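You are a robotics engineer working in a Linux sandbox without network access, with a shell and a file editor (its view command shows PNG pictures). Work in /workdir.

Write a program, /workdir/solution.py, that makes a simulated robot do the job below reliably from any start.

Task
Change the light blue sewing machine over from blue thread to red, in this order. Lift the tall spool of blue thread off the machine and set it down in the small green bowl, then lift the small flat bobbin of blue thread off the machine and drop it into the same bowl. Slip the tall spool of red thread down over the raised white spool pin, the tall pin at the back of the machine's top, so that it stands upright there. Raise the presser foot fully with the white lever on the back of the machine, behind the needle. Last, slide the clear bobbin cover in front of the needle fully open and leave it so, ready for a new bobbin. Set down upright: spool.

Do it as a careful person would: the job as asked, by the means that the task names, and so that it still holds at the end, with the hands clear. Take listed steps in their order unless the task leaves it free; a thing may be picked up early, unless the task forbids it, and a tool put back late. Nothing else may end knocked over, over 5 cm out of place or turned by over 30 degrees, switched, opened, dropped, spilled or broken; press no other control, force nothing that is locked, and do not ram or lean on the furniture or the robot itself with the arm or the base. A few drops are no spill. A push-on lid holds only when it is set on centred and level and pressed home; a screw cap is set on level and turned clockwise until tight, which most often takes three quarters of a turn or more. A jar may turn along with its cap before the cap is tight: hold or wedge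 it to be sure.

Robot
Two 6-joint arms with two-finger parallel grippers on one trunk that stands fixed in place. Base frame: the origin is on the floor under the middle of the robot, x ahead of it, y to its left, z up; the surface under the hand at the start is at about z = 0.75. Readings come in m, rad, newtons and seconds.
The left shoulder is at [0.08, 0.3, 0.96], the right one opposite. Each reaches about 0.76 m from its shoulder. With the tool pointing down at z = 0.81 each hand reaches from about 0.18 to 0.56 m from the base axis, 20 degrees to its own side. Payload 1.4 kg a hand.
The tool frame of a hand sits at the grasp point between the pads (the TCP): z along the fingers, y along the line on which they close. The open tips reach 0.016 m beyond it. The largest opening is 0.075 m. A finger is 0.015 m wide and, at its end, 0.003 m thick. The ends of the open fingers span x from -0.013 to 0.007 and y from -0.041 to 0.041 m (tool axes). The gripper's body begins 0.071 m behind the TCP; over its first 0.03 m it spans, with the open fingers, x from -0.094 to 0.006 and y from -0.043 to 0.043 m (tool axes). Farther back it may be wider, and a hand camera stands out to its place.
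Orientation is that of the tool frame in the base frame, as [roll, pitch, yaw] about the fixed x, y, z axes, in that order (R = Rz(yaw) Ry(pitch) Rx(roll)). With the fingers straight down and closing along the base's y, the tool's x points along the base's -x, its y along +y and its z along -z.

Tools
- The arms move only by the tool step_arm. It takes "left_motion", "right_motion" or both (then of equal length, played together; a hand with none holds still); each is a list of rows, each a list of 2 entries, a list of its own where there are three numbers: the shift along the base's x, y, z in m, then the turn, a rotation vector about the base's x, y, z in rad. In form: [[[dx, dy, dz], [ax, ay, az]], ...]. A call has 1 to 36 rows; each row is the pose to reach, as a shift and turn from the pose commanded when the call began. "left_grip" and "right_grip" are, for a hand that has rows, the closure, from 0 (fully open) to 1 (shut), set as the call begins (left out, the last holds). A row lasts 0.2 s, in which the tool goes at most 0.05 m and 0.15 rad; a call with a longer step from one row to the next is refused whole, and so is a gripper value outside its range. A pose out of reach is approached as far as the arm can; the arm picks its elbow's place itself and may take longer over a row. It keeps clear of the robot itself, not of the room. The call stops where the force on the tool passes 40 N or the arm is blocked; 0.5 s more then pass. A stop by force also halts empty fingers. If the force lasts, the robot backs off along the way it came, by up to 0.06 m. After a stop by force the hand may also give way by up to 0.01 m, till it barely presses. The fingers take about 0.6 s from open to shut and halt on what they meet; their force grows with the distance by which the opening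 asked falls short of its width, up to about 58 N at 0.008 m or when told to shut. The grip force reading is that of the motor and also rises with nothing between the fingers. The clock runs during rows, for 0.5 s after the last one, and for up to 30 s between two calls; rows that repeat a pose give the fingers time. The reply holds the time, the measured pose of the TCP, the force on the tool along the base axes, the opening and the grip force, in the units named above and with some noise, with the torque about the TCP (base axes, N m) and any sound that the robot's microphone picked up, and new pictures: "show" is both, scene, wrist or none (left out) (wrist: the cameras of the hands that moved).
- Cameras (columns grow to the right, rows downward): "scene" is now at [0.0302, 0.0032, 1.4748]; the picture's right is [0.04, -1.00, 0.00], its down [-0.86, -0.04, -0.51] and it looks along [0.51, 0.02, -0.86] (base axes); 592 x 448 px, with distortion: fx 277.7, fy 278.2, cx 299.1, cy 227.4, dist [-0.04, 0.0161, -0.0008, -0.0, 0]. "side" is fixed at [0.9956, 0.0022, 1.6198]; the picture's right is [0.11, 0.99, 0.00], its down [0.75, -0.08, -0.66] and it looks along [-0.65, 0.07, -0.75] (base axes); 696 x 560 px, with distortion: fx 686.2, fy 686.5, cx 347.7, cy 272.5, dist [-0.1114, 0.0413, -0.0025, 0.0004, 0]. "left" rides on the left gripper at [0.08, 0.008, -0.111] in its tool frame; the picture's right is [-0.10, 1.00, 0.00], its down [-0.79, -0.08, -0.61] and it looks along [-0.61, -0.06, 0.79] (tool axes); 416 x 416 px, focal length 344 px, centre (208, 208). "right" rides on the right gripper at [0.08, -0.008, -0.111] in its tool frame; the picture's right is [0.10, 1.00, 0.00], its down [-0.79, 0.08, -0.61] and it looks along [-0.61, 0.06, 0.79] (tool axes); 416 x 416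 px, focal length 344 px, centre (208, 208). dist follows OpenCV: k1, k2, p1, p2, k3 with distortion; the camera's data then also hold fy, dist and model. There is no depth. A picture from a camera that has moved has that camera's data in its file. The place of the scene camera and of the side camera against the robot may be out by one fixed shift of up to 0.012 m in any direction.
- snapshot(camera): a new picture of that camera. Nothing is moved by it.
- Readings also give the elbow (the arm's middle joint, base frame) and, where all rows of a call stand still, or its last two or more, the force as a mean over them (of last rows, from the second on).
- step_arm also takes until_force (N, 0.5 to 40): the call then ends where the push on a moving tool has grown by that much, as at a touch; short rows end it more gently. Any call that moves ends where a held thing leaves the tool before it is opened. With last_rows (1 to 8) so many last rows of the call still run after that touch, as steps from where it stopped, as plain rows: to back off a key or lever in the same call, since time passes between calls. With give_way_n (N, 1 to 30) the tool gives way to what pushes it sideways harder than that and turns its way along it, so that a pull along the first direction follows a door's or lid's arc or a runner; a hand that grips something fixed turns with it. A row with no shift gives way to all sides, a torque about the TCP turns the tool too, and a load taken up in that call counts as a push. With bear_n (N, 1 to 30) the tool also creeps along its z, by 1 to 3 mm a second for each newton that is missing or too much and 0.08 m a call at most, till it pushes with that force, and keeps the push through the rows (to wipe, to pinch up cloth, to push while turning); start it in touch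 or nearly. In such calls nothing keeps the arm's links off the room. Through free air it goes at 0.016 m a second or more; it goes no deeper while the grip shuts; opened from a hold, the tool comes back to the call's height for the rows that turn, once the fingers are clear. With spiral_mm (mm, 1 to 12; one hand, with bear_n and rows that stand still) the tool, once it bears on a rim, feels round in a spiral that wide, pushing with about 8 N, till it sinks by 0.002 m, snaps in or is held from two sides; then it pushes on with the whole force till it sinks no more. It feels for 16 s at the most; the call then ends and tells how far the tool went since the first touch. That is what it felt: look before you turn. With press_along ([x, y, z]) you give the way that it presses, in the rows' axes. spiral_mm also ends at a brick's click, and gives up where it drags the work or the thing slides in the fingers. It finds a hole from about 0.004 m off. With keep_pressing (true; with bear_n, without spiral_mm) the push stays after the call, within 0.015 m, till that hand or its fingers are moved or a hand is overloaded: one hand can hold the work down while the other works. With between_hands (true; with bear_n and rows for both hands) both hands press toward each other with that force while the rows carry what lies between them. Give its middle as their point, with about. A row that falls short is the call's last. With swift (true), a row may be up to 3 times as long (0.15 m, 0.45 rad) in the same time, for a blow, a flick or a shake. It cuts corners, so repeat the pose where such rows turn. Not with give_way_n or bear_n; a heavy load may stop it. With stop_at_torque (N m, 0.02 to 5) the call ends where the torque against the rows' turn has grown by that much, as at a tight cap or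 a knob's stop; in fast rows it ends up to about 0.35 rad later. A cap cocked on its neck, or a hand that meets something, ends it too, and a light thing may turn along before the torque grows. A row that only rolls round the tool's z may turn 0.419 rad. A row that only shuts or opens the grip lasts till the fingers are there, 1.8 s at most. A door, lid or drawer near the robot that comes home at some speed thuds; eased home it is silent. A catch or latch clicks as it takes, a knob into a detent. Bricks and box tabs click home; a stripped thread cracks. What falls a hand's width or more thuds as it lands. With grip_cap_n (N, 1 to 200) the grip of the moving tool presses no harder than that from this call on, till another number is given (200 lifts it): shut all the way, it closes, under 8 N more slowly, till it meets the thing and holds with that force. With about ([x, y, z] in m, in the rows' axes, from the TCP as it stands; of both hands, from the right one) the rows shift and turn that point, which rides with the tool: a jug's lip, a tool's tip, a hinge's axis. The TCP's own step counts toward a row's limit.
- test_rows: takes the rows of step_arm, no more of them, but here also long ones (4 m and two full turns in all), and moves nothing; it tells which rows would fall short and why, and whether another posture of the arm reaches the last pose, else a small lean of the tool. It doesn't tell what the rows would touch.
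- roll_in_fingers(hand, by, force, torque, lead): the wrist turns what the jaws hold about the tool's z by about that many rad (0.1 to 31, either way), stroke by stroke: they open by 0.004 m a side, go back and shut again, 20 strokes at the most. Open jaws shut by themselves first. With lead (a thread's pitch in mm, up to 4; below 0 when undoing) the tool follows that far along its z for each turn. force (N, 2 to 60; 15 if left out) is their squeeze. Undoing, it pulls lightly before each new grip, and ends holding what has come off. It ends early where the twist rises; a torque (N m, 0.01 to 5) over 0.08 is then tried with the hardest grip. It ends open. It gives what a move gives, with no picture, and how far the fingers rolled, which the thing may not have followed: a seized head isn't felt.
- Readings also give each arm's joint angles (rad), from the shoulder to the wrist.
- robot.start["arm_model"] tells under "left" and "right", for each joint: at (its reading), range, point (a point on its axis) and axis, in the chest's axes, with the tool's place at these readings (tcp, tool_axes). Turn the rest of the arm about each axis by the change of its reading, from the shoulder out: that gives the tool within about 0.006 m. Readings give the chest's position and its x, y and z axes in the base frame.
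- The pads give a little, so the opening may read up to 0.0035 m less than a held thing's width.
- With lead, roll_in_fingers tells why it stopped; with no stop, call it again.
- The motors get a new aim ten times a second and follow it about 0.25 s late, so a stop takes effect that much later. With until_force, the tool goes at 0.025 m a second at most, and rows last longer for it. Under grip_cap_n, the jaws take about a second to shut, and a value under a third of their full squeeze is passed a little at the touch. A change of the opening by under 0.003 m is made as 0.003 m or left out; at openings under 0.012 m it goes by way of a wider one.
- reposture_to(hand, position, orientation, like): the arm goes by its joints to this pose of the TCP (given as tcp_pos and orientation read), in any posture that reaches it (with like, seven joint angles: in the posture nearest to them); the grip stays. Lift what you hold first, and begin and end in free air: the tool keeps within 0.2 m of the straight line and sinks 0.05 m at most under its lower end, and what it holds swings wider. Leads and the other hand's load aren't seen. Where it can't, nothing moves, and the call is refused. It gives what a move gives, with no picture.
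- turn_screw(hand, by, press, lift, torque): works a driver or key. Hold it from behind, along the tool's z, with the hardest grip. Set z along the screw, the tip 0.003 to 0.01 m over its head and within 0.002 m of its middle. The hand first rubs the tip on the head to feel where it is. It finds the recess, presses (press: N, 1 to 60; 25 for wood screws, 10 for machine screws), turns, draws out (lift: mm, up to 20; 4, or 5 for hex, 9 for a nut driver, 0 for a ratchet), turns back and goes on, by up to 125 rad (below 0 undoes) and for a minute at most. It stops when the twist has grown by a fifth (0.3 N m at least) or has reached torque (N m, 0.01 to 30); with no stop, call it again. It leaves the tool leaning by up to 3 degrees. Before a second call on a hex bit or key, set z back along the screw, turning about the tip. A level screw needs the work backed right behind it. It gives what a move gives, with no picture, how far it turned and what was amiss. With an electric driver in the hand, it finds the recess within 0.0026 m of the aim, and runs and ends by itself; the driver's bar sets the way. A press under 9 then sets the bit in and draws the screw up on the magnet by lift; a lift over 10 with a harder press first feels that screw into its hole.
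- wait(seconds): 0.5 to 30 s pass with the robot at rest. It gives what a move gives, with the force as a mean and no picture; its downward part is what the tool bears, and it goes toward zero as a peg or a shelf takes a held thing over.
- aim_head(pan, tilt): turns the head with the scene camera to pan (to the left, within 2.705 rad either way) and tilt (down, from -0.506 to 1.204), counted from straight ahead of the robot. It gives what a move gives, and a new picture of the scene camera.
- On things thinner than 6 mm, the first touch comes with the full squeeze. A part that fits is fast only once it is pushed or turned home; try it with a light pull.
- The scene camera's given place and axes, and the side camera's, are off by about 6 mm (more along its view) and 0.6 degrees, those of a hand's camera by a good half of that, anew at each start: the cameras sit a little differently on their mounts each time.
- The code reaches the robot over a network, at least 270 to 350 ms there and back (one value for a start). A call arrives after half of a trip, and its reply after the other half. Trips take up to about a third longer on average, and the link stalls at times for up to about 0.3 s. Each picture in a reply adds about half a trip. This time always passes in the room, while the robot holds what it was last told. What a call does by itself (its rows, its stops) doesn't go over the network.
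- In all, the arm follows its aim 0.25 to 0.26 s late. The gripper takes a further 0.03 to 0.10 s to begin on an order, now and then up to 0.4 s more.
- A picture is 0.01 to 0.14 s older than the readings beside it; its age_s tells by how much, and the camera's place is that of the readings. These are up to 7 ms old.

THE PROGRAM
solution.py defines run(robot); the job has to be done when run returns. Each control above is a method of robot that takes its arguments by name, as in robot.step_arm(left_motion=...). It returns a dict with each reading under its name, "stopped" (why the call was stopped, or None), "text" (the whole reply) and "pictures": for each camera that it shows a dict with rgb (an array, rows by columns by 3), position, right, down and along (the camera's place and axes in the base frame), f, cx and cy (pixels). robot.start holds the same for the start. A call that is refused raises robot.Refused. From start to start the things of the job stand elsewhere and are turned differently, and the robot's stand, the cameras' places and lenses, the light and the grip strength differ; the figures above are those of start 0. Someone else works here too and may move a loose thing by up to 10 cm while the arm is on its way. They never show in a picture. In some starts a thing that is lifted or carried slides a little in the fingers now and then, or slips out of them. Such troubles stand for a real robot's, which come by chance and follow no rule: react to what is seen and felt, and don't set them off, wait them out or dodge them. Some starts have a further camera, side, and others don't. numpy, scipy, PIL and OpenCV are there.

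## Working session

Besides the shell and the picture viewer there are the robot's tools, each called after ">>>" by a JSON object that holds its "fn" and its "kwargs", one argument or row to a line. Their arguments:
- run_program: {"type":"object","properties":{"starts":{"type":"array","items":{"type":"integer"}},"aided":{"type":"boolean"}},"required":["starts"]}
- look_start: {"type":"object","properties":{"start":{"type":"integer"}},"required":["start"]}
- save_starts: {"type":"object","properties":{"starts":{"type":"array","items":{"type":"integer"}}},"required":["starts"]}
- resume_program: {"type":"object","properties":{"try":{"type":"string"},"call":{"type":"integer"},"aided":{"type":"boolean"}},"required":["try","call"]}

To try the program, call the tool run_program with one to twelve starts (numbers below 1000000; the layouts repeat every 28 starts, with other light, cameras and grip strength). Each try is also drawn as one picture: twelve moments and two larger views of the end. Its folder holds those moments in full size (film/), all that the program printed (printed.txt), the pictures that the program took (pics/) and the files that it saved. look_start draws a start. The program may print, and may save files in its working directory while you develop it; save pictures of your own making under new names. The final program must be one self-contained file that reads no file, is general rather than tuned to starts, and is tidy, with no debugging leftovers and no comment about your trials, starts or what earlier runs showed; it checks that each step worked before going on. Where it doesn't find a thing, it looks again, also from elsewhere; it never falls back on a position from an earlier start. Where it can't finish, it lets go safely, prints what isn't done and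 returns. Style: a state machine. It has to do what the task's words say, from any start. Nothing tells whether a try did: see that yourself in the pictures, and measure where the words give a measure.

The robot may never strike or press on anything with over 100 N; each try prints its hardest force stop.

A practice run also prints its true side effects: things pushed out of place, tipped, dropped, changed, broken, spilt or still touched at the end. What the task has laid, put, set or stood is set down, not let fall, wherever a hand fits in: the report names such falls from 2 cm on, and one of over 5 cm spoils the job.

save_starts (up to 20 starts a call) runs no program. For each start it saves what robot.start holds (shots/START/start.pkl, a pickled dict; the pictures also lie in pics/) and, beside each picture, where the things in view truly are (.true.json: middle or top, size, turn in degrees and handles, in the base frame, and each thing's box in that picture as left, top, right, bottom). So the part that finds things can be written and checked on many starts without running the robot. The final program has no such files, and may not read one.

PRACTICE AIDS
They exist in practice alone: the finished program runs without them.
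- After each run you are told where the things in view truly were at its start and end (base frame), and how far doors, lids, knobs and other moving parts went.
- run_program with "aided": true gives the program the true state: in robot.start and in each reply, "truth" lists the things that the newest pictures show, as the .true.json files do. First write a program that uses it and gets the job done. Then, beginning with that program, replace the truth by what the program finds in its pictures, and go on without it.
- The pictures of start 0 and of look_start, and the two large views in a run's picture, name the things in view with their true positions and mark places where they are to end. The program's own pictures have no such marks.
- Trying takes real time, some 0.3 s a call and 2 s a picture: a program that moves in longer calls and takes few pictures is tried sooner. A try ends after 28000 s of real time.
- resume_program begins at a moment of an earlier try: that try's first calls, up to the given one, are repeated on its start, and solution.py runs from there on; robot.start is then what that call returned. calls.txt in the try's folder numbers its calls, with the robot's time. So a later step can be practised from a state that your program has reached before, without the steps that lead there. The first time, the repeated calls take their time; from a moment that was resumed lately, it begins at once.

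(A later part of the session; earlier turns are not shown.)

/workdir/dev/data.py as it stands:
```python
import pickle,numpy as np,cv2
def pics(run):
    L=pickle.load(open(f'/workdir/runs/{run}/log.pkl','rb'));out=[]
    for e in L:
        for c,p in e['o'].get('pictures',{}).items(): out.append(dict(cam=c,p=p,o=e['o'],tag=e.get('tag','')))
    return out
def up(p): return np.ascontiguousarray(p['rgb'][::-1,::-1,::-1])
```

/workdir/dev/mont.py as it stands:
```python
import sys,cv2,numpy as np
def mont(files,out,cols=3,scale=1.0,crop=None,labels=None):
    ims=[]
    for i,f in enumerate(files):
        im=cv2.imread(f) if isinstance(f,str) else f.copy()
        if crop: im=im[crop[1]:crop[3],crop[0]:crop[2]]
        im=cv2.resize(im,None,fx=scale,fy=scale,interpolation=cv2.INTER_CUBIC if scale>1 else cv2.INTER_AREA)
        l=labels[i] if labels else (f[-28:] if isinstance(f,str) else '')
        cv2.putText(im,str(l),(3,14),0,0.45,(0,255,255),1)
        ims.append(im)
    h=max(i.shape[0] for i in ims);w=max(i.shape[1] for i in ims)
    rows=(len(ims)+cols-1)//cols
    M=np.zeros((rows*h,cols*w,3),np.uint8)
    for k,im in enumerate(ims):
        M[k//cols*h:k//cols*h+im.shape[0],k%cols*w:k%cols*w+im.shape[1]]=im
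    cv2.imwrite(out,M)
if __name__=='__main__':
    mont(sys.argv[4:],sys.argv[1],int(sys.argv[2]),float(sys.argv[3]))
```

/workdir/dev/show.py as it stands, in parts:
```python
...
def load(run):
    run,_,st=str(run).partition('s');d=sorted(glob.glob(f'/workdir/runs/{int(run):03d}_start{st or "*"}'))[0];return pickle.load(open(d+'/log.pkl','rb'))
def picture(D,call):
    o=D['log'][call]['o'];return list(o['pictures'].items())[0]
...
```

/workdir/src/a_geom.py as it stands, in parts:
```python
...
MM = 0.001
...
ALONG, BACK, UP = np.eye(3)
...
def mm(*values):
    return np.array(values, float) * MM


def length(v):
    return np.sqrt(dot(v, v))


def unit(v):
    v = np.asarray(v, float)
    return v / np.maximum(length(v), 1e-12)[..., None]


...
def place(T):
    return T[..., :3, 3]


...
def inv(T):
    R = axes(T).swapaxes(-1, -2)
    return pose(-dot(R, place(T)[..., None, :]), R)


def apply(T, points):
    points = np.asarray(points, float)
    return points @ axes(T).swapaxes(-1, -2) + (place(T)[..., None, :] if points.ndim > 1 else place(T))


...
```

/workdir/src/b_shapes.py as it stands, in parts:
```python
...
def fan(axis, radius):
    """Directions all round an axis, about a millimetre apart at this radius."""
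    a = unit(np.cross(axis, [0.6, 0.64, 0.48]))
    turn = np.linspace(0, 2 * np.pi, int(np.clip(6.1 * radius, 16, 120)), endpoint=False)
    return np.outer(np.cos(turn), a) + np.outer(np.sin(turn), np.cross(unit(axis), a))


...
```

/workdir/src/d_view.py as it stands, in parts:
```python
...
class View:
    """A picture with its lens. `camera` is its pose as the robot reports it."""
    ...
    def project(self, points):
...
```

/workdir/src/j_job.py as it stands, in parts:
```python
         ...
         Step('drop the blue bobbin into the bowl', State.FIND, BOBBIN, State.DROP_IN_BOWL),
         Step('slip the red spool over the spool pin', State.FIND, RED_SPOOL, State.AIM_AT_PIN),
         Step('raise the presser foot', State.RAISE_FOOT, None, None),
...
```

View /tmp/m.png

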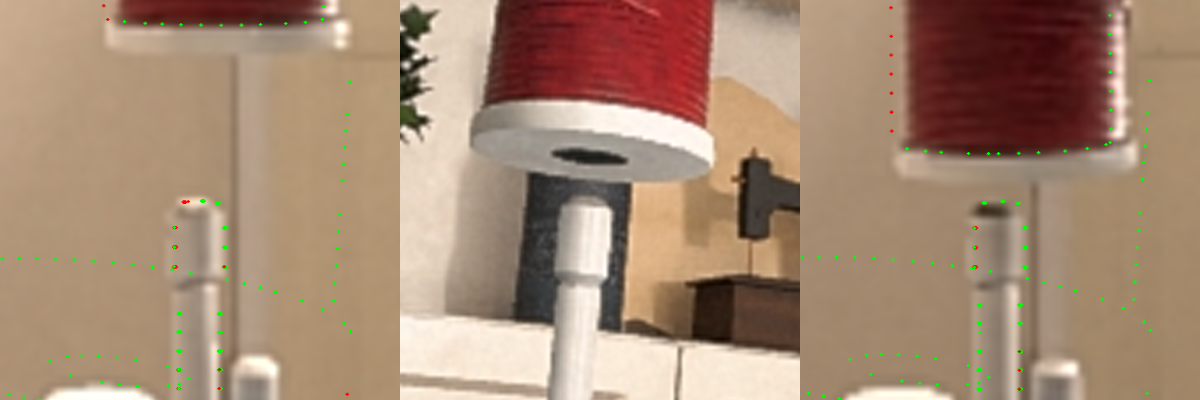

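```bash
cd /workdir && cat src/d_view.py; grep -n "class Reel" -A75 src/c_models.py
```

```text
# ---------------------------------------------------------------- pictures and edge fitting

class View:
    """A picture with its lens. `camera` is its pose as the robot reports it."""

    def __init__(self, picture):
        self.rgb = np.asarray(picture['rgb'], np.float32)
        self.height, self.width = self.rgb.shape[:2]
        self.focal = np.array([picture['f'], picture.get('fy', picture['f'])])
        self.centre = np.array([picture['cx'], picture['cy']]) - 0.5
        self.dist = np.array(picture.get('dist', np.zeros(5)), float)
        self.camera = pose(picture['position'], nearest_rotation(np.c_[picture['right'], picture['down'], picture['along']]))
        self.clear = np.zeros((self.height, self.width), np.uint8)
        self.clear[3:-3, 3:-3] = 1
        self.anchored = False                        # whether the machine in it has confirmed the camera's pose
        self._slopes = {}

    def project(self, points):
        xy = points[..., :2] / np.maximum(points[..., 2:], 0.005)
        if self.dist.any():
            k1, k2, p1, p2, k3 = self.dist
            x, y = xy[..., :1], xy[..., 1:]
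            r2 = np.minimum(x * x + y * y, 4.0)
            xy = xy * (1 + r2 * (k1 + r2 * (k2 + r2 * k3))) + np.concatenate(
                [2 * p1 * x * y + p2 * (r2 + 2 * x * x), p1 * (r2 + 2 * y * y) + 2 * p2 * x * y], -1)
        return xy * self.focal + self.centre

    def rays(self, pixels):
        xy = (np.asarray(pixels, float).reshape(-1, 1, 2) - self.centre) / self.focal
        xy = cv2.undistortPoints(xy, np.eye(3), self.dist)[:, 0]
        return np.c_[xy, np.ones(len(xy))]

    def hide(self, points, margin):
        """Leave the convex hull of these points out of all fits."""
        points = apply(inv(self.camera), points)
        if points[:, 2].max() < 0.02:
            return
        hull = cv2.convexHull(np.clip(np.rint(self.project(points)), -5000, 5000).astype(np.int32))
        cv2.fillConvexPoly(self.clear, hull, 0)
        cv2.polylines(self.clear, [hull], True, 0, 2 * margin + 1)

    def is_clear(self, pixels):
        return self.at(self.clear, pixels) > 0

    def shows(self, point):
        """Whether a point lies in the clear part of the picture, with the machine not in front of it."""
        return self.is_clear(self.project(apply(inv(self.camera), point))) and not MACHINE.hides(point[None], place(self.camera))[0]

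    def colours(self, pixels):
        spots = np.asarray(pixels, np.float32).reshape(len(pixels), -1, 2)
        found = cv2.remap(self.rgb, spots, None, cv2.INTER_LINEAR, borderMode=cv2.BORDER_REPLICATE)
        return found.reshape(np.shape(pixels)[:-1] + (3,))

    def tint(self, name):
        """How well each pixel has this colour, from 0 to 1."""
        smooth = cv2.GaussianBlur(self.rgb, (0, 0), 0.7)
        logs = np.log(smooth + 10)
        greys = logs[np.ptp(logs, axis=2) < 0.2]
        r, g, b = np.moveaxis(logs - np.median(greys - greys.mean(1, keepdims=True), 0), 2, 0)
        ramp = lambda value, start, end: np.clip((value - start) / (end - start), 0, 1)
        return {'light blue': ramp(b - r, .1, .5) * ramp(b - r, .8, .6) * ramp(smooth[..., 2], 70, 100),
                'green': ramp(g - (r + b) / 2, .04, .08) * ramp(b - r, -.25, -.12) * ramp(g - b, -.04, .02),
                'red': ramp(r - g, .35, .6) * ramp(g - b, .28, .16),
                'blue': ramp(b - r, .3, .5) * ramp(b - g, .18, .3)}[name]

    def at(self, image, pixels):
        u = np.clip(np.rint(pixels[..., 0]).astype(int), 0, self.width - 1)
        v = np.clip(np.rint(pixels[..., 1]).astype(int), 0, self.height - 1)
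        return image[v, u]

    def slopes(self, blur):
        """Per colour mix and pixel the direction of the edge there, of length 0 (none) to 1 (strong)."""
        if blur not in self._slopes:
            smooth = cv2.GaussianBlur(self.rgb, (0, 0), blur)
            brightness = smooth.max(2)[None, :, :, None] + 60
            slope = np.stack([np.moveaxis(np.gradient(smooth, axis=a) @ COLOUR_MIX.T, 2, 0) for a in (1, 0)], -1)
            slope *= 2.5 * blur / brightness
            self._slopes[blur] = slope / (np.linalg.norm(slope, axis=-1, keepdims=True) + 0.09)
        return self._slopes[blur]


class Fit:
    """The pose of a shape in a camera's frame, found from a guess with the covariance of a twist in the shape's frame.

    `hidden` tells for points in the camera's frame whether something covers them.
    """

    def __init__(self, view, shape, guess, covariance, hidden=None):
        self.view, self.shape, self.guess, self.pose = view, shape, guess, guess
        self.covariance, self.hidden = covariance, hidden
        self.information = np.zeros((6, 6))
        self.found = ()
        self._search()
        for reach in (4.0, 3.0, 2.0, 2.0):
            self._refine(reach)

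    @property
    def count(self):
        return int(np.sum(self.found))

    @property
    def share(self):
        return self.count / max(len(self.found), 1)

    @property
    def merit(self):
        return self.count * self.share

    def _samples(self, spacing):
        """The edge samples that show, about `spacing` pixels apart: pixels, normals and how they follow a twist."""
        index, points, out, mix = self.shape.edges(place(inv(self.pose)))
        at = lambda p: self.view.project(apply(self.pose, p))
        pixels = at(points)
        cell = np.c_[np.floor(pixels / spacing), mix]
        keep = np.unique(cell, axis=0, return_index=True)[1]
        keep = keep[apply(self.pose, points[keep])[:, 2] > 0.02]
        keep = keep[~self.hidden(apply(self.pose, points[keep]))] if self.hidden else keep
        index, points, out, mix, pixels = index[keep], points[keep], out[keep], mix[keep], pixels[keep]
        by_shift = np.stack([(at(points + 1e-5 * e) - pixels) / 1e-5 for e in np.eye(3)], -1)
        normals = unit(np.einsum('nij,nj->ni', by_shift, self.shape.tangent[index])[:, ::-1] * [1, -1])
        normals *= np.sign(np.einsum('ni,nij,nj->n', normals, by_shift, out))[:, None]
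        by_twist = np.concatenate([by_shift, np.cross(points[:, None], by_shift)], -1)
        return index, points, pixels, normals, mix, by_twist

    def _search(self):
        """Annealed random search for the pose whose edges agree best with the picture."""
        _, points, pixels, normals, mix, by_twist = self._samples(5.0)
        near = np.all((pixels > -60) & (pixels < [self.view.width + 60, self.view.height + 60]), 1)
        if near.sum() < 8:
            return
        random = np.random.default_rng(0)
        pick = random.permutation(np.flatnonzero(near))[:260]
        points, normals, mix, by_twist = points[pick], normals[pick], mix[pick], by_twist[pick]
        root = np.linalg.cholesky(self.covariance)
        motion = np.einsum('ni,nij->nj', normals, by_twist) @ root
        squares, modes = np.linalg.eigh(motion.T @ motion / len(pick))
        sway = np.sqrt(np.maximum(squares, 1e-9))
        blurs = [b for b in (6.0, 3.0) if b < sway.max() / 1.5] + [1.5, 1.5]
        trials = random.normal(size=(int(np.clip(np.prod(1 + 2.5 * sway / blurs[0]) * 12, 500, 12000)), 6)) * 1.3
        trials[0] = 0
        for blur in blurs[:1] + blurs:
            at = self.view.project(apply(self.guess @ twist_pose(trials @ (root @ modes).T), points))
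            u = np.clip(np.rint(at[..., 0]).astype(int), 0, self.view.width - 1)
            v = np.clip(np.rint(at[..., 1]).astype(int), 0, self.view.height - 1)
            slope = self.view.slopes(blur)[mix, v, u]
            rise, aslant = dot(slope, normals), dot(slope, normals[:, ::-1] * [1, -1])
            agree = np.where(mix == ANY_CHANGE, np.abs(rise), rise) - 0.7 * np.abs(aslant)
            score = np.where(self.view.clear[v, u], np.maximum(agree, 0), 0.15).sum(1) - 0.4 * dot(trials, trials)
            best = trials[np.argsort(-score)[:16]]
            jitter = np.minimum(0.5 * blur / sway, 0.7) * random.normal(size=(50, 16, 6)) * random.random((50, 16, 1))
            trials = np.r_[best, (best + jitter).reshape(-1, 6)]
        self.pose = self.guess @ twist_pose(root @ modes @ best[0])

    def _refine(self, reach):
        """Measure each edge across its line, within `reach` pixels, and fit the pose to the measurements."""
        index, _, pixels, normals, mix, by_twist = self._samples(3.0)
        keep = self.view.is_clear(pixels + 2 * normals) & self.view.is_clear(pixels - 2 * normals)
        index, pixels, normals, mix, by_twist = index[keep], pixels[keep], normals[keep], mix[keep], by_twist[keep]
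        self.found = np.zeros(len(index), bool)
        if len(index) < 6:
            return
        across = np.arange(-reach - 2.5, reach + 2.51, 0.5)
        spots = (pixels[:, None, None] + across[None, :, None, None] * normals[:, None, None]
                + np.array([-1.0, 0, 1])[None, None, :, None] * (normals[:, ::-1] * [1, -1])[:, None, None])
        colours = self.view.colours(spots).mean(2)
        kernel = np.array([-.15, -.3, -.35, -.2, 0, .2, .35, .3, .15])
        change = np.lib.stride_tricks.sliding_window_view(colours / (colours.max((1, 2), keepdims=True) + 60), 9, 1) @ kernel
        rise = np.where((mix == ANY_CHANGE)[:, None], 0.7 * length(change), dot(change, COLOUR_MIX[mix][:, None]))
        left, middle, right = rise[:, :-2], rise[:, 1:-1], rise[:, 2:]
        places = across[5:-5]
        peaks = np.where((middle >= left) & (middle > right), middle, 0)
        k = (peaks * np.exp(-0.5 * (places / reach) ** 2)).argmax(1)
        n = np.arange(len(k))
        bend = np.minimum(left[n, k] - 2 * middle[n, k] + right[n, k], -1e-9)
        offset = places[k] + 0.25 * np.clip((left[n, k] - right[n, k]) / bend, -1, 1)
        strength = np.clip((peaks[n, k] - 0.025) / 0.06, 0, 1)
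        J = np.einsum('ni,nij->nj', normals, by_twist)
        prior = np.linalg.inv(self.covariance)
        so_far, step = pose_twist(inv(self.guess) @ self.pose), np.zeros(6)
        for _ in range(5):
            error = offset - J @ step
            weight = strength / (1 + (error / (0.3 * reach)) ** 2) ** 2 / 0.8 ** 2
            self.information = J.T @ (J * weight[:, None])
            step = np.linalg.solve(self.information + prior, J.T @ (weight * offset) - prior @ so_far)
        self.pose = self.pose @ twist_pose(step)
        self.found = (strength > 0.15) & (np.abs(offset - J @ step) < 1.2)


183:class Reel(Thing):
184-    """Thread wound between two flanges. It stands on one of them or lies on its side.
185-
186-    Each of its `holds` gives a height on its axis and how far beyond the TCP that point lies in the fingers.
187-    """
188-
189-    def __init__(self, name, colour, wound, low, high, radius, height, bore, opening, spin, pitches, holds):
190-        shape = Winding({'blue': LESS_NAVY, 'red': LESS_RED}[colour], wound, low, high, radius, bore)
191-        super().__init__(name, colour, shape, [(wound, low), (wound, high)], radius, height)
192-        self.rests += list(pose(self.radius * UP) @ turned(np.arange(0, 180, 15)) @ turned(90, BACK) @ pose(-self.middle))
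193-        self.opening, self.spins = opening * MM, turned(np.arange(0, 360, spin))
194-        pitch, level_held, depth = np.array([(pitch, *hold) for pitch in pitches for hold in holds], float).T
195-        self.grips = hand_pose(np.outer(level_held * MM, UP), 0, pitch) @ pose(np.outer(-depth * MM, UP) - MM * ALONG)
196-        self.insecurity = (depth / 8) ** 2 + np.maximum(depth - 11, 0)
197-
198-    def patch(self, eye):
199-        return self.skin[dot(unit(self.skin * [1, 1, 0]), unit(eye - self.skin)) > -0.1]
200-
201-
202-BOWL = Bowl()
203-BOBBIN = Reel('blue bobbin', 'blue', 8.85, 1.5, 9.9, 10, 11.5, None, 34, 5, range(0, 90, 6),
204-              [(7.5, 6), (10, 6), (7, 9), (9.5, 9), (8, 11)])
205-BLUE_SPOOL, RED_SPOOL = (Reel(f'{colour} spool', colour, 11.8, 3.1, 41.1, 13, 44, 4, 44, 10,
206-                              [*range(0, 24, 4), 24, 25, 26, 27, 28, 30, *range(33, 62, 4)],
207-                              [(22, 7), (28, 0), (34, 0), (36, 6), (39, 10), (42, 14)]) for colour in ('blue', 'red'))
208-
```

```bash
cd /workdir && cat src/b_shapes.py; cat dev/pinev.py; cat dev/lib.py; ls runs | awk -F_ '{print $1}' | uniq -c | tail -20; du -sh runs; df -h /workdir | tail -1
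```

```text
# ---------------------------------------------------------------- shapes
# Things are found by their edges. Each edge names the colour mix that rises when one leaves the thing across it.

LIGHTER, DARKER, LESS_BLUE, BLUER, LESS_RED, LESS_NAVY, WARMER, ANY_CHANGE = range(8)
COLOUR_MIX = np.array([[.35, .45, .2], [-.35, -.45, -.2], [1, 0, -1], [-1, 0, 1], [-.8, 1, 0], [.4, .6, -.8],
                       [1, .3, -.6], [.2, .3, .5]], np.float32)


class Shape:
    """Edge samples of a rigid thing, given in mm in its own frame."""

    def __init__(self, grazing=0.2):
        self.grazing = grazing                       # a face that is turned to the eye by less than this shows nothing
        self.parts = []

    def _add(self, name, mix, painted, centre, tangent, face1, face2, radius):
        centre = np.atleast_2d(centre) * MM
        vectors = [np.broadcast_to(unit(v), centre.shape) for v in (tangent, face1, face2)]
        numbers = [np.broadcast_to(v, len(centre)) for v in (radius * MM, mix, painted, name)]
        self.parts.append([centre] + vectors + numbers)

    def ridge(self, name, mix, centre, tangent, face1, face2, radius=0.0):
        """A rounded edge between two faces; it shows where it lies on the outline."""
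        self._add(name, mix, False, centre, tangent, face1, face2, radius)

    def mark(self, name, mix, centre, outward, face):
        """A change of colour on a face; it shows where the face does."""
        self._add(name, mix, True, centre, np.cross(face, outward), face, outward, 0.0)

    def line(self, name, mix, start, end, outward, face, step=0.7):
        """A straight edge that shows wherever `face` does."""
        self._add(name, mix, True, along(start, end, step), np.subtract(end, start), face, outward, 0.0)

    def rod(self, name, mix, start, end, radius, step=1.0):
        """The two sides of a round bar."""
        axis = unit(np.subtract(end, start))
        a = unit(np.cross(axis, [0.6, 0.64, 0.48]))
        faces = [a, np.cross(axis, a), -a, -np.cross(axis, a), a]
        for face1, face2 in zip(faces, faces[1:]):
            self.ridge(name, mix, along(start, end, step), axis, face1, face2, radius)

    def rim(self, name, mix, centre, face, radius):
        """The round end of a bar."""
        out = fan(face, radius)
        self.ridge(name, mix, centre + radius * out, np.cross(face, out), face, out)

    def lathe(self, name, mix, profile):
        """A body of revolution about z; the profile of (radius, z) runs from the bottom round to the top."""
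        ways = unit(np.diff(profile, axis=0))
        for (radius, z), before, after in zip(profile[1:], ways, ways[1:]):
            out = fan(UP, radius)
            self.ridge(name, mix, radius * out + z * UP, np.cross(UP, out),
                       before[1] * out - before[0] * UP, after[1] * out - after[0] * UP)

    def block(self, name, mix, frame, halves, rounding):
        """A box with rounded edges about the pose `frame`."""
        ways = axes(frame).T
        spans = ways * (np.array(halves) - rounding)[:, None]
        for i, a, b in itertools.product(range(3), (-1, 1), (-1, 1)):
            middle = place(frame) / MM + a * spans[i - 1] + b * spans[i - 2]
            self.ridge(name, mix, along(middle - spans[i], middle + spans[i], 0.8), ways[i],
                       a * ways[i - 1], b * ways[i - 2], rounding)

    def disc(self, name, mix, centre, face, radius):
        out = fan(face, radius)
        self.mark(name, mix, centre + radius * out, out, face)

    def band(self, name, mix, centre, outward, radius):
        """A change of colour round a bar."""
        out = fan(outward, radius)
        self.mark(name, mix, centre + radius * out, outward, out)

    def panel(self, name, mix, corners, face, step=1.5):
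        corners = np.array(corners, float)
        for a, b in zip(corners, np.roll(corners, -1, 0)):
            self.mark(name, mix, along(a, b, step), (a + b) / 2 - corners.mean(0), face)

    def slab(self, name, mix, profile, front, back, rounding):
        """A profile in x and z, drawn out from y = front(points) to y = back, with its edges rounded."""
        points, normals, corners = rounded_outline(profile)
        tangents, radius = np.cross(normals, [0, 1, 0]), rounding(points)
        for y, side in ((front(points), -1), (back, 1)):
            centre = points - radius[:, None] * normals
            centre[:, 1] = y - side * radius
            self.ridge(name, mix, centre, tangents, normals, [0, side, 0], radius)
        for centre, face1, face2, bend in corners:
            ends = [centre + [0, y, 0] for y in (front(centre[None])[0] + 4, back - 4)]
            self.ridge(name, mix, along(*ends, 2.0), [0, 1, 0], face1, face2, bend)

    def done(self):
        (self.centre, self.tangent, self.face1, self.face2,
         self.radius, self.mix, self.painted, self.name) = map(np.concatenate, zip(*self.parts))
        return self

    def outline(self, eye):
        """Every sample's place and outward direction as seen from `eye`, and whether it shows."""
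        to_eye = unit(eye - self.centre)
        distance = np.linalg.norm(eye - self.centre, axis=1)
        lean = self.radius / distance
        seen1, seen2 = dot(self.face1, to_eye) - lean, dot(self.face2, to_eye) - lean
        out = unit(np.cross(self.tangent, to_eye))
        out *= np.where(dot(out, self.face1 + self.face2) < 0, -1, 1)[:, None]
        points = self.centre + self.radius[:, None] * (out + lean[:, None] * to_eye)
        out = np.where(self.painted[:, None], self.face2, out)
        shows = np.where(self.painted, seen1 > self.grazing, seen1 * seen2 < 0)
        return points, out, shows

    def edges(self, eye):
        """Indices, places, outward directions and colour mixes of the samples that show."""
        points, out, shows = self.outline(eye)
        index = np.flatnonzero(shows)
        return index, points[index], out[index], self.mix[index]


def along(start, end, step):
    start, end = np.asarray(start, float), np.asarray(end, float)
    count = max(1, int(np.linalg.norm(end - start) / step + 0.37))
    return start + np.outer((np.arange(count) + 0.5) / count, end - start)


def fan(axis, radius):
    """Directions all round an axis, about a millimetre apart at this radius."""
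    a = unit(np.cross(axis, [0.6, 0.64, 0.48]))
    turn = np.linspace(0, 2 * np.pi, int(np.clip(6.1 * radius, 16, 120)), endpoint=False)
    return np.outer(np.cos(turn), a) + np.outer(np.sin(turn), np.cross(unit(axis), a))


def rounded_outline(profile):
    """Samples of an anticlockwise polygon of (x, z, corner radius): points, normals and the convex corners."""
    vertices = np.array([[x, 0, z] for x, z, _ in profile], float)
    ways = unit(np.roll(vertices, -1, 0) - vertices)
    faces = np.cross([0, 1, 0], ways)
    arcs, corners = [], []
    for i, (_, _, bend) in enumerate(profile):
        side = np.sign(faces[i] @ ways[i - 1])
        centre = vertices[i] - side * bend * (faces[i - 1] + faces[i]) / (1 + faces[i - 1] @ faces[i])
        normals = unit(along(faces[i - 1], faces[i], 1.7 / bend))
        arcs.append((centre + side * bend * faces[i - 1], centre + side * bend * normals, normals,
                     centre + side * bend * faces[i]))
        if side > 0:
            corners.append((centre, faces[i - 1], faces[i], bend))
    points, normals = [], []
    for i, (_, arc, arc_normals, end) in enumerate(arcs):
        straight = along(end, arcs[(i + 1) % len(arcs)][0], 2.0)
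        points += [arc, straight]
        normals += [arc_normals, np.tile(faces[i], (len(straight), 1))]
    return np.concatenate(points), np.concatenate(normals), corners


from show import *
np.set_printoptions(linewidth=220, suppress=True, precision=1)
S=pickle.load(open('/tmp/pin.pkl','rb'))
def mk(o): v=View(o['pic']);v.clear=o['clear'].copy();v.camera=o['camera'];return v
def across(v): return unit(np.cross(UP,PIN_TIP-place(v.camera)))
def report(fn,show=True):
    import itertools;diffs=[]
    for run,g in itertools.groupby(S,lambda s:s['run']):
        txt='';last=None
        for s in g:
            v=mk(s['own']);t=fn(v,s)
            x=(t-PIN_TIP)@across(v)*1e3;s['x']=x
            txt+=('| ' if s['settled'] else '')+'%.1f '%x
            if not s['settled'] and last is not None: diffs.append(x-last)
            last=x
        if show: print(run,txt[:150],flush=True)
    d=np.abs(diffs);print(len(d),'median %.2f'%np.median(d),'>0.7',(d>.7).sum(),'>1.2',(d>1.2).sum(),'>2',(d>2).sum())
import sys,glob,pickle;sys.path.insert(0,'/workdir/dev')
for f in sorted(glob.glob('/workdir/src/*.py')):
    exec(compile(open(f).read(),f,'exec'))
from mont import mont
from data import pics
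def draw(fit,s=2,flip=True,im=None):
    v=fit.view
    if im is None: im=cv2.resize(np.clip(v.rgb[...,::-1],0,255).astype(np.uint8),None,fx=s,fy=s,interpolation=cv2.INTER_CUBIC)
    if len(fit.seen):
        for p,ok in zip(fit.seen[1],fit.found):
            cv2.circle(im,tuple(np.rint(((p+.5)*s-.5)*4).astype(int)),3,(0,255,0) if ok else (0,0,255),-1,cv2.LINE_AA,2)
    return np.ascontiguousarray(im[::-1,::-1]) if flip else im
      1 015
      1 016
      1 017
      1 018
      1 019
      1 020
      1 021
      4 022
      6 023
      8 024
      4 025
      1 026
     12 027
     12 028
     12 032
     12 033
     12 034
      8 035
      4 036
      2 037
7.1G	runs
/dev/vda        252G  9.9G   72G  13% /
```

```bash
cd /workdir && sed -n 1,182p src/c_models.py
```

```text
# ---------------------------------------------------------------- the things

class Machine(Shape):
    """The sewing machine's outline and markings, without the parts of it that hide one another."""

    BODY = [(56.8, 30, 3), (58.4, 235.8, 11.2), (-196.9, 235.8, 13.6), (-197.4, 150.7, 59.3), (-187.5, 125.9, 14.3),
            (-110.8, 125.9, 8.9), (-109.5, 161.8, 14.5), (-29.7, 161.8, 17.5), (-29.7, 67, 21.3), (-213.7, 67, 4),
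            (-213.7, 25.2, 17.8), (-105.9, 25.2, 1), (-105.9, 30, 1)]
    BASE = [(59.6, 2.8, 2.5), (59.6, 40.4, 3), (-107.4, 40.4, 3), (-107.4, 12.7, 1), (-207.5, 12.7, 3),
            (-207.5, 2.8, 2.5)]
    SCREWS = [(-173.1, 199.5), (-63, 199.5), (36.9, 199.5), (16.4, 89.6), (-163.5, 45.4)]
    FRONT, REAR, BASE_FRONT, BASE_REAR = -78.9, 18.9, -82.4, 22.4
    DIAL, DIAL_RADIUS = np.array([-77.2, -92.5, 197.9]), 24.8
    AIR, IN_BODY, IN_BASE, IN_DIAL = range(4)

    def __init__(self):
        super().__init__()
        self.slab('body', LESS_BLUE, self.BODY, self.front, self.REAR,
                  lambda p: np.where((p[:, 2] < 80) & (p[:, 0] < 0), 4.2, 5.5))
        self.slab('base', WARMER, self.BASE, lambda p: np.full(len(p), self.BASE_FRONT), self.BASE_REAR,
                  lambda p: np.full(len(p), 2.0))
        for y, face in ((self.FRONT, -BACK), (self.REAR, BACK)):
            self.mark('joint', LIGHTER, along((-102, y, 40.8), (50, y, 40.8), 2), UP, face)
        for x, z in self.SCREWS:
            self.disc('screw', BLUER, (x, self.REAR, z), BACK, 2.8)
        for name, mix, face, y, (x0, x1, z0, z1) in (('label', BLUER, BACK, 19.2, (-10.4, 39.6, 118.4, 140.6)),
                                                     ('slot', LIGHTER, BACK, 18.9, (-153.9, -144.3, 139.4, 161.5)),
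                                                     ('plate', LIGHTER, -BACK, -79.1, (-43.2, 47.5, 186.5, 208.4))):
            self.panel(name, mix, [(x0, y, z0), (x1, y, z0), (x1, y, z1), (x0, y, z1)], face)
        self.rim('dial', BLUER, self.DIAL, -BACK, self.DIAL_RADIUS)
        self.rim('dial', BLUER, self.DIAL + 12.6 * BACK, BACK, self.DIAL_RADIUS)
        self.disc('well', LIGHTER, (-148.3, -52, 64.2), UP, 12.3)
        self.done()
        self.section = np.zeros((320, 300), np.uint8)
        for kind, profile in ((self.IN_BODY, self.BODY), (self.IN_BASE, self.BASE)):
            cv2.fillPoly(self.section, [np.int32(np.rint(rounded_outline(profile)[0][:, [2, 0]] + [0, 230]))], kind)

    def front(self, p):
        return self.FRONT + 0.4 * np.maximum(169.2 - p[:, 2], 0) * ((p[:, 0] < -90) & (p[:, 2] > 100))

    def solid(self, points):
        """Which part of the machine each point lies in."""
        p = points.reshape(-1, 3) / MM
        x, y, z = p.T
        kind = self.section[np.clip(np.rint(x + 230).astype(int), 0, 319), np.clip(np.rint(z).astype(int), 0, 299)]
        kind = kind * np.where(kind == self.IN_BODY, (y > self.front(p)) & (y < self.REAR),
                               (y > self.BASE_FRONT) & (y < self.BASE_REAR))
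        in_dial = np.hypot(x - self.DIAL[0], z - self.DIAL[2]) < self.DIAL_RADIUS - 1
        kind[in_dial & (y > self.DIAL[1] + 2) & (y < self.FRONT)] = self.IN_DIAL
        return kind.reshape(points.shape[:-1])

    def hides(self, points, eye):
        ray = np.arange(6, 280, 6)[:, None] * MM * unit(eye - points)[:, None]
        return self.solid(points[:, None] + ray).any(1)

    def edges(self, eye):
        index, points, out, mix = super().edges(eye)
        name, painted = self.name[index], self.painted[index]
        off = np.where(painted[:, None], 4 * self.face1[index] + np.outer(name == 'joint', 2 * UP), 1.5 * out)
        start = points + off * MM
        hidden = self.hides(start, eye) | (self.solid(start) != self.AIR) & (name != 'dial') & ~painted
        behind = self.solid(start[:, None] - np.arange(6, 280, 6)[:, None] * MM * unit(eye - points)[:, None])
        behind = behind[np.arange(len(index)), (behind != self.AIR).argmax(1)] * ~painted
        mix = np.where((name == 'body') & (behind == self.IN_BASE), DARKER, mix)
        faint = np.where(name == 'body', np.isin(behind, (self.IN_BODY, self.IN_DIAL)),
                         (name == 'base') & ((behind != self.AIR) | (points[:, 2] < 5 * MM)))
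        keep = ~hidden & ~faint
        return index[keep], points[keep], out[keep], mix[keep]


MACHINE = Machine()

# A finger's outline as the hand camera sees it, in the tool frame, with y counted outward from the pad.
FINGER_OUTLINE = np.array([(-43.6, 0, -39.8), (-31, 0, -20.8), (-17.3, 0, 1), (-4.6, 0, 15.2), (6.3, 0, 15.2),
                           (6.3, 2.7, 15.2), (8.9, 5.9, -15.1), (8.9, 19.2, -46.8)])


def on_finger(points, side, gap):
    return (np.asarray(points, float) + [0, gap / MM / 2, 0]) * [1, side, 1]


def fingers_shape(gap):
    shape = Shape()
    for side in (-1, 1):
        corners = on_finger(FINGER_OUTLINE, side, gap)
        outwards = [(-1, 0, .5)] * 3 + [-side * BACK, UP, side * BACK, side * BACK]
        for a, b, outward in zip(corners, corners[1:], outwards):
            shape.line('finger', LIGHTER, a, b, outward, (.6, 0, -.8))
    return shape.done()


TOP, MIDDLE = 236 * MM, mm(-80, -30, 164)
PIN, PIN_TIP = pose(mm(-0.7, 0.1, 236)), mm(-0.7, 0.1, 280.2)
WINDER = pose(mm(19.2, -23.1, 240))
KNOB = pose(mm(41, -19.7, 236))
THREAD_GUIDE = (-150, -118), (-12, 10), (236, 252)
BOWL_FLOOR = 7 * MM
BOWL_WALL = np.array([(0, 4), (24, 4), (40, 11), (52, 26), (58, 44)], float)
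BOWL_OUTSIDE = np.array([(28, 4), (40, 9), (49, 17), (55, 27), (58.5, 38), (59.3, 44.5), (58, 46), (55, 46)])


def pin_shape(mix):
    shape = Shape(grazing=0.08)
    shape.rod('shaft', mix, 4 * UP, 34 * UP, 2.2)
    shape.rod('cap', mix, 37 * UP, 43.3 * UP, 2.7)
    shape.rim('cap', ANY_CHANGE, 44.3 * UP, UP, 2.0)
    shape.disc('seat', LIGHTER, 0.3 * UP, UP, 5.9)
    return shape.done()


def lever_shape():
    """The lever's paddle, without the end that joins the stem."""
    shape = Shape()
    shape.block('paddle', ANY_CHANGE, pose(mm(0, 32.2, -19.3)) @ turned(-37, ALONG), (8.3, 8.2, 2.6), 1.0)
    shape.parts = [part for part in shape.parts if part[0][:, 1].max() > 32 * MM]
    return shape.done()


def lip_shape():
    shape = Shape()
    shape.block('lip', ANY_CHANGE, pose(mm(0, 0, -2.4)), (20.2, 1.4, 2.35), 0.3)
    return shape.done()


# A moving part: its pose when shut, the twist that opens it, and how its surroundings may differ from it.
Part = namedtuple('Part', 'shape shut travel mixes')
LEVER = Part(lever_shape(), pose(mm(-149, 16, 150)), np.r_[0, 0, 0, 55 * DEGREE * ALONG], [BLUER])
COVER = Part(lip_shape(), pose(mm(-147.3, -80.5, 66.4)), np.r_[-34 * MM * BACK, 0, 0, 0], [LIGHTER, BLUER])
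BLUISH_PIN, PLAIN_PIN = pin_shape(LESS_BLUE), pin_shape(ANY_CHANGE)
FINGERTIP = mm(6.3, 0, 15.2)


class Thing:
    """A loose, round thing. Its frame lies in the middle of its foot. `profile` outlines its coloured part in mm."""

    def __init__(self, name, colour, shape, profile, radius, height):
        self.name, self.colour, self.shape = name, colour, shape.done()
        self.radius, self.height, self.middle = radius * MM, height * MM, height * MM / 2 * UP
        self.skin = np.concatenate([r * fan(UP, 5) + z * UP for r, z in profile]) * MM
        self.rests = [pose()]

    def patch(self, eye):
        """Points that span the coloured part as it shows from `eye`."""
        return self.skin

    def solid(self, foot):
        return post(foot, self.radius / MM, self.height / MM)


class Bowl(Thing):
    def __init__(self):
        shape = Shape()
        shape.lathe('wall', ANY_CHANGE, BOWL_OUTSIDE)
        super().__init__('bowl', 'green', shape, BOWL_OUTSIDE, 60, 46)

    def solid(self, foot):
        return dish(foot)


class Winding(Shape):
    """The outline of the thread on a reel. The flange that is nearer to the eye covers a part of it."""

    def __init__(self, mix, wound, low, high, radius, bore):
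        super().__init__(grazing=0.08)
        self.ends, self.reach = mm(low, high), radius * MM
        self.rod('side', mix, (low + 0.7) * UP, (high - 0.7) * UP, wound)
        for height, outward in ((low, -UP), (high, UP)):
            self.band('end', mix, height * UP, outward, wound)
            self.band('flange', mix, height * UP, outward, radius)
        if bore:
            self.disc('underside', LIGHTER, (0, 0, 0), -UP, bore)
            self.rim('underside', ANY_CHANGE, (0, 0, 0), -UP, radius)

    def edges(self, eye):
        index, points, out, mix = super().edges(eye)
        height = np.clip(eye[2], *self.ends)
        passing = points + (eye - points) * ((height - points[:, 2]) / (eye[2] - points[:, 2]))[:, None]
        shows = np.select([self.name[index] == 'flange', self.name[index] == 'underside'],
                          [np.isclose(points[:, 2], height), eye[2] < 0], length(passing[:, :2]) > self.reach)
        return index[shows], points[shows], out[shows], mix[shows]
```

```bash
cd /workdir && grep -h "=> offset" runs/02[3-8]_*/out.txt runs/03[2-5]_*/out.txt | sed 's/.*fits \[//; s/\].*//' | wc -l; for d in runs/03[2-5]_*; do echo -n "$(basename $d) "; grep "    watch" $d/out.txt | awk '{printf "%s/%s ", $2,$3}' | cut -c1-70; echo; done 2>/dev/null | grep -v '^$'
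```

```text
783
032_start55 
032_start60 
032_start69 
032_start70 
032_start80 
032_start81 
032_start82 
032_start83 
032_start84 
032_start85 
032_start86 
032_start87 
033_start116 25/0.83 28/0.76 28/0.85 
033_start60 25/0.89 28/0.93 30/0.91 27/0.87 27/0.90 27/0.84 27/0.82 32/0.94 26/0.8
033_start84 42/0.93 41/1.00 39/0.93 39/0.97 39/0.93 43/0.98 43/1.00 35/0.83 31/1.0
033_start89 30/1.00 29/1.00 27/1.00 29/1.00 28/1.00 29/1.00 29/0.97 30/1.00 29/1.0
033_start90 34/0.76 40/0.93 30/1.00 
033_start91 40/1.00 42/1.00 36/0.92 40/1.00 39/0.93 39/0.97 40/0.98 40/1.00 38/0.9
033_start92 30/1.00 31/1.00 31/1.00 31/1.00 31/1.00 32/1.00 32/1.00 31/1.00 33/1.0
033_start93 31/1.00 28/0.93 29/1.00 31/1.00 28/0.90 29/1.00 28/0.93 25/0.86 29/1.0
033_start94 32/0.73 45/1.00 46/1.00 49/1.00 46/0.96 45/0.98 48/0.98 46/1.00 48/1.0
033_start95 35/1.00 27/0.79 24/0.75 25/0.78 26/0.81 24/0.75 23/0.72 22/0.69 39/0.9
033_start96 47/0.96 48/0.96 39/1.00 52/1.00 49/0.94 36/0.95 39/1.00 
033_start98 42/1.00 44/1.00 42/1.00 46/1.00 41/0.98 43/1.00 41/0.98 35/0.83 29/1.0
034_start100 23/0.66 25/0.71 24/0.69 23/0.68 23/0.66 25/0.71 27/0.79 24/0.71 22/0.6
034_start101 40/0.95 41/0.98 30/0.94 29/1.00 
034_start102 39/0.95 39/0.97 43/1.00 27/1.00 29/1.00 
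034_start103 37/0.84 37/0.86 40/0.91 40/0.89 38/0.88 40/0.95 44/0.98 41/0.95 35/0.8
034_start104 40/0.89 42/0.91 44/0.94 41/0.93 48/0.96 40/0.95 
034_start105 38/0.93 32/0.80 30/0.75 38/0.83 33/0.82 22/0.79 
034_start106 44/0.98 39/0.93 35/0.81 25/0.86 
034_start144 31/0.82 30/0.83 34/0.89 31/0.89 32/0.86 27/0.77 33/0.94 29/0.83 
034_start172 29/0.83 29/0.85 26/0.87 27/0.90 28/0.82 29/0.88 32/0.86 
034_start200 27/0.79 30/0.91 33/0.89 24/0.80 
034_start228 28/0.82 31/0.84 26/0.84 28/0.85 31/0.91 28/0.78 
034_start99 32/1.00 32/1.00 32/1.00 33/1.00 
035_start107 42/0.95 39/1.00 36/0.84 30/1.00 
035_start108 
035_start109 22/0.71 22/0.71 21/0.70 21/0.68 21/0.72 22/0.71 
035_start110 37/0.90 42/0.95 40/0.91 33/0.80 40/0.93 29/1.00 
035_start112 
035_start113 33/0.87 35/0.92 40/0.98 37/1.00 38/0.95 38/1.00 38/0.95 25/0.96 27/1.0
035_start114 26/1.00 25/0.96 23/0.88 27/0.96 27/1.00 25/0.96 27/0.96 26/1.00 26/1.0
035_start115 32/0.97 33/1.00 31/1.00 33/1.00 31/1.00 31/1.00 31/1.00 35/1.00 33/1.0
```

```bash
cd /workdir/dev && cat > /tmp/t.py <<'E'
from show import *
S=[]
for d in sorted(glob.glob('/workdir/runs/02[7-8]_*')+glob.glob('/workdir/runs/03[2-5]_*')):
    if not os.path.exists(d+'/log.pkl'): continue
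    D=pickle.load(open(d+'/log.pkl','rb'))
    V={v['call']:v for v in D['views']}
    for i,f in enumerate(D['fits']):
        if 'underside' in f['names'] and f['call'] in V and V[f['call']]['held'] is None or False: pass
    # watch fits: a spool fit on a view whose previous call is the other hand's view
    for c,v in V.items():
        if c-1 in V and V[c-1]['side']!=v['side']:
            fs=[f for f in D['fits'] if f['call']==c and 'underside' in f['names']]
            if len(fs)<2: continue
            own=V[c-1]
            S.append(dict(run=os.path.basename(d).replace('_start','s'),call=c,
                own=dict(pic=picture(D,c-1)[1],clear=own['clear'],camera=own['camera'],good=own['good'],tool=own['tool'],fit={k:fs[0][k] for k in('guess','pose','count','share','cov')}),
                other=dict(pic=picture(D,c)[1],clear=v['clear'],camera=v['camera'],good=v['good'],fit={k:fs[1][k] for k in('guess','pose','count','share','cov')}),
                pin=[t.get('now') for t in D['log'][c]['o'].get('truth',[]) if t['name']=='spool pin' and 'centre' in t]))
print(len(S),len({s['run'] for s in S}))
pickle.dump(S,open('/tmp/watch.pkl','wb'))
E
python < /tmp/t.py; ls -la /tmp/watch.pkl
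```

```text
556 58
-rw-r--r-- 1 agent agent 767830210 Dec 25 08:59 /tmp/watch.pkl
```

```bash
cd /workdir/dev && cat > wev.py <<'E'
from show import *
import itertools
np.set_printoptions(linewidth=220, suppress=True, precision=1)
def mk(o): v=View(o['pic']);v.clear=o['clear'].copy();v.camera=o['camera'];return v
def tile(o,T,half=20,out=240,dots=None):
    v=mk(o);pt=apply(T,mm(0,0,12));u=v.project(pt);h=half*MM/length(pt)*344
    A=np.array([[-2*h/out,0,u[0]+h],[0,-2*h/out,u[1]+h]])
    im=cv2.warpAffine(o['pic']['rgb'][...,::-1].copy(),A,(out,out),flags=cv2.INTER_CUBIC|cv2.WARP_INVERSE_MAP)
    for P,col in dots or ():
        pts=np.concatenate([r*fan(UP,3)+z*UP for r,z in ((13,0),)]+[])*MM
        eye=place(inv(P));a=unit(np.cross(UP,eye))
        pts=np.array([s*r*a+z*UP for s in(-1,1) for r,z in((13,0),(13,3),(11.8,8),(11.8,14),(11.8,20),(11.8,26))])*MM
        for px in v.project(apply(P,pts)): cv2.circle(im,tuple(np.rint((u+h-px)*out/2/h*4).astype(int)),4,col,-1,cv2.LINE_AA,2)
    return im
E
cat > /tmp/t.py <<'E'
from wev import *
S=pickle.load(open('/tmp/watch.pkl','rb'))
R=[list(g) for r,g in itertools.groupby(S,lambda s:s['run'])]
R.sort(key=lambda g:np.mean([s['other']['fit']['share'] for s in g]))
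ims=[];labs=[]
for g in R[:28]:
    s=g[-2] if len(g)>1 else g[0];f=s['other']['fit']
    ims.append(tile(s['other'],f['pose'],dots=[(f['pose'],(0,255,0))]));labs.append('%s %.2f'%(s['run'],f['share']))
mont(ims,'/tmp/m.png',7,1,labels=labs)
pickle.dump([s for g in R for s in g[-4:]],open('/tmp/watch4.pkl','wb'))
E
python < /tmp/t.py
```

```text
(no output)
```

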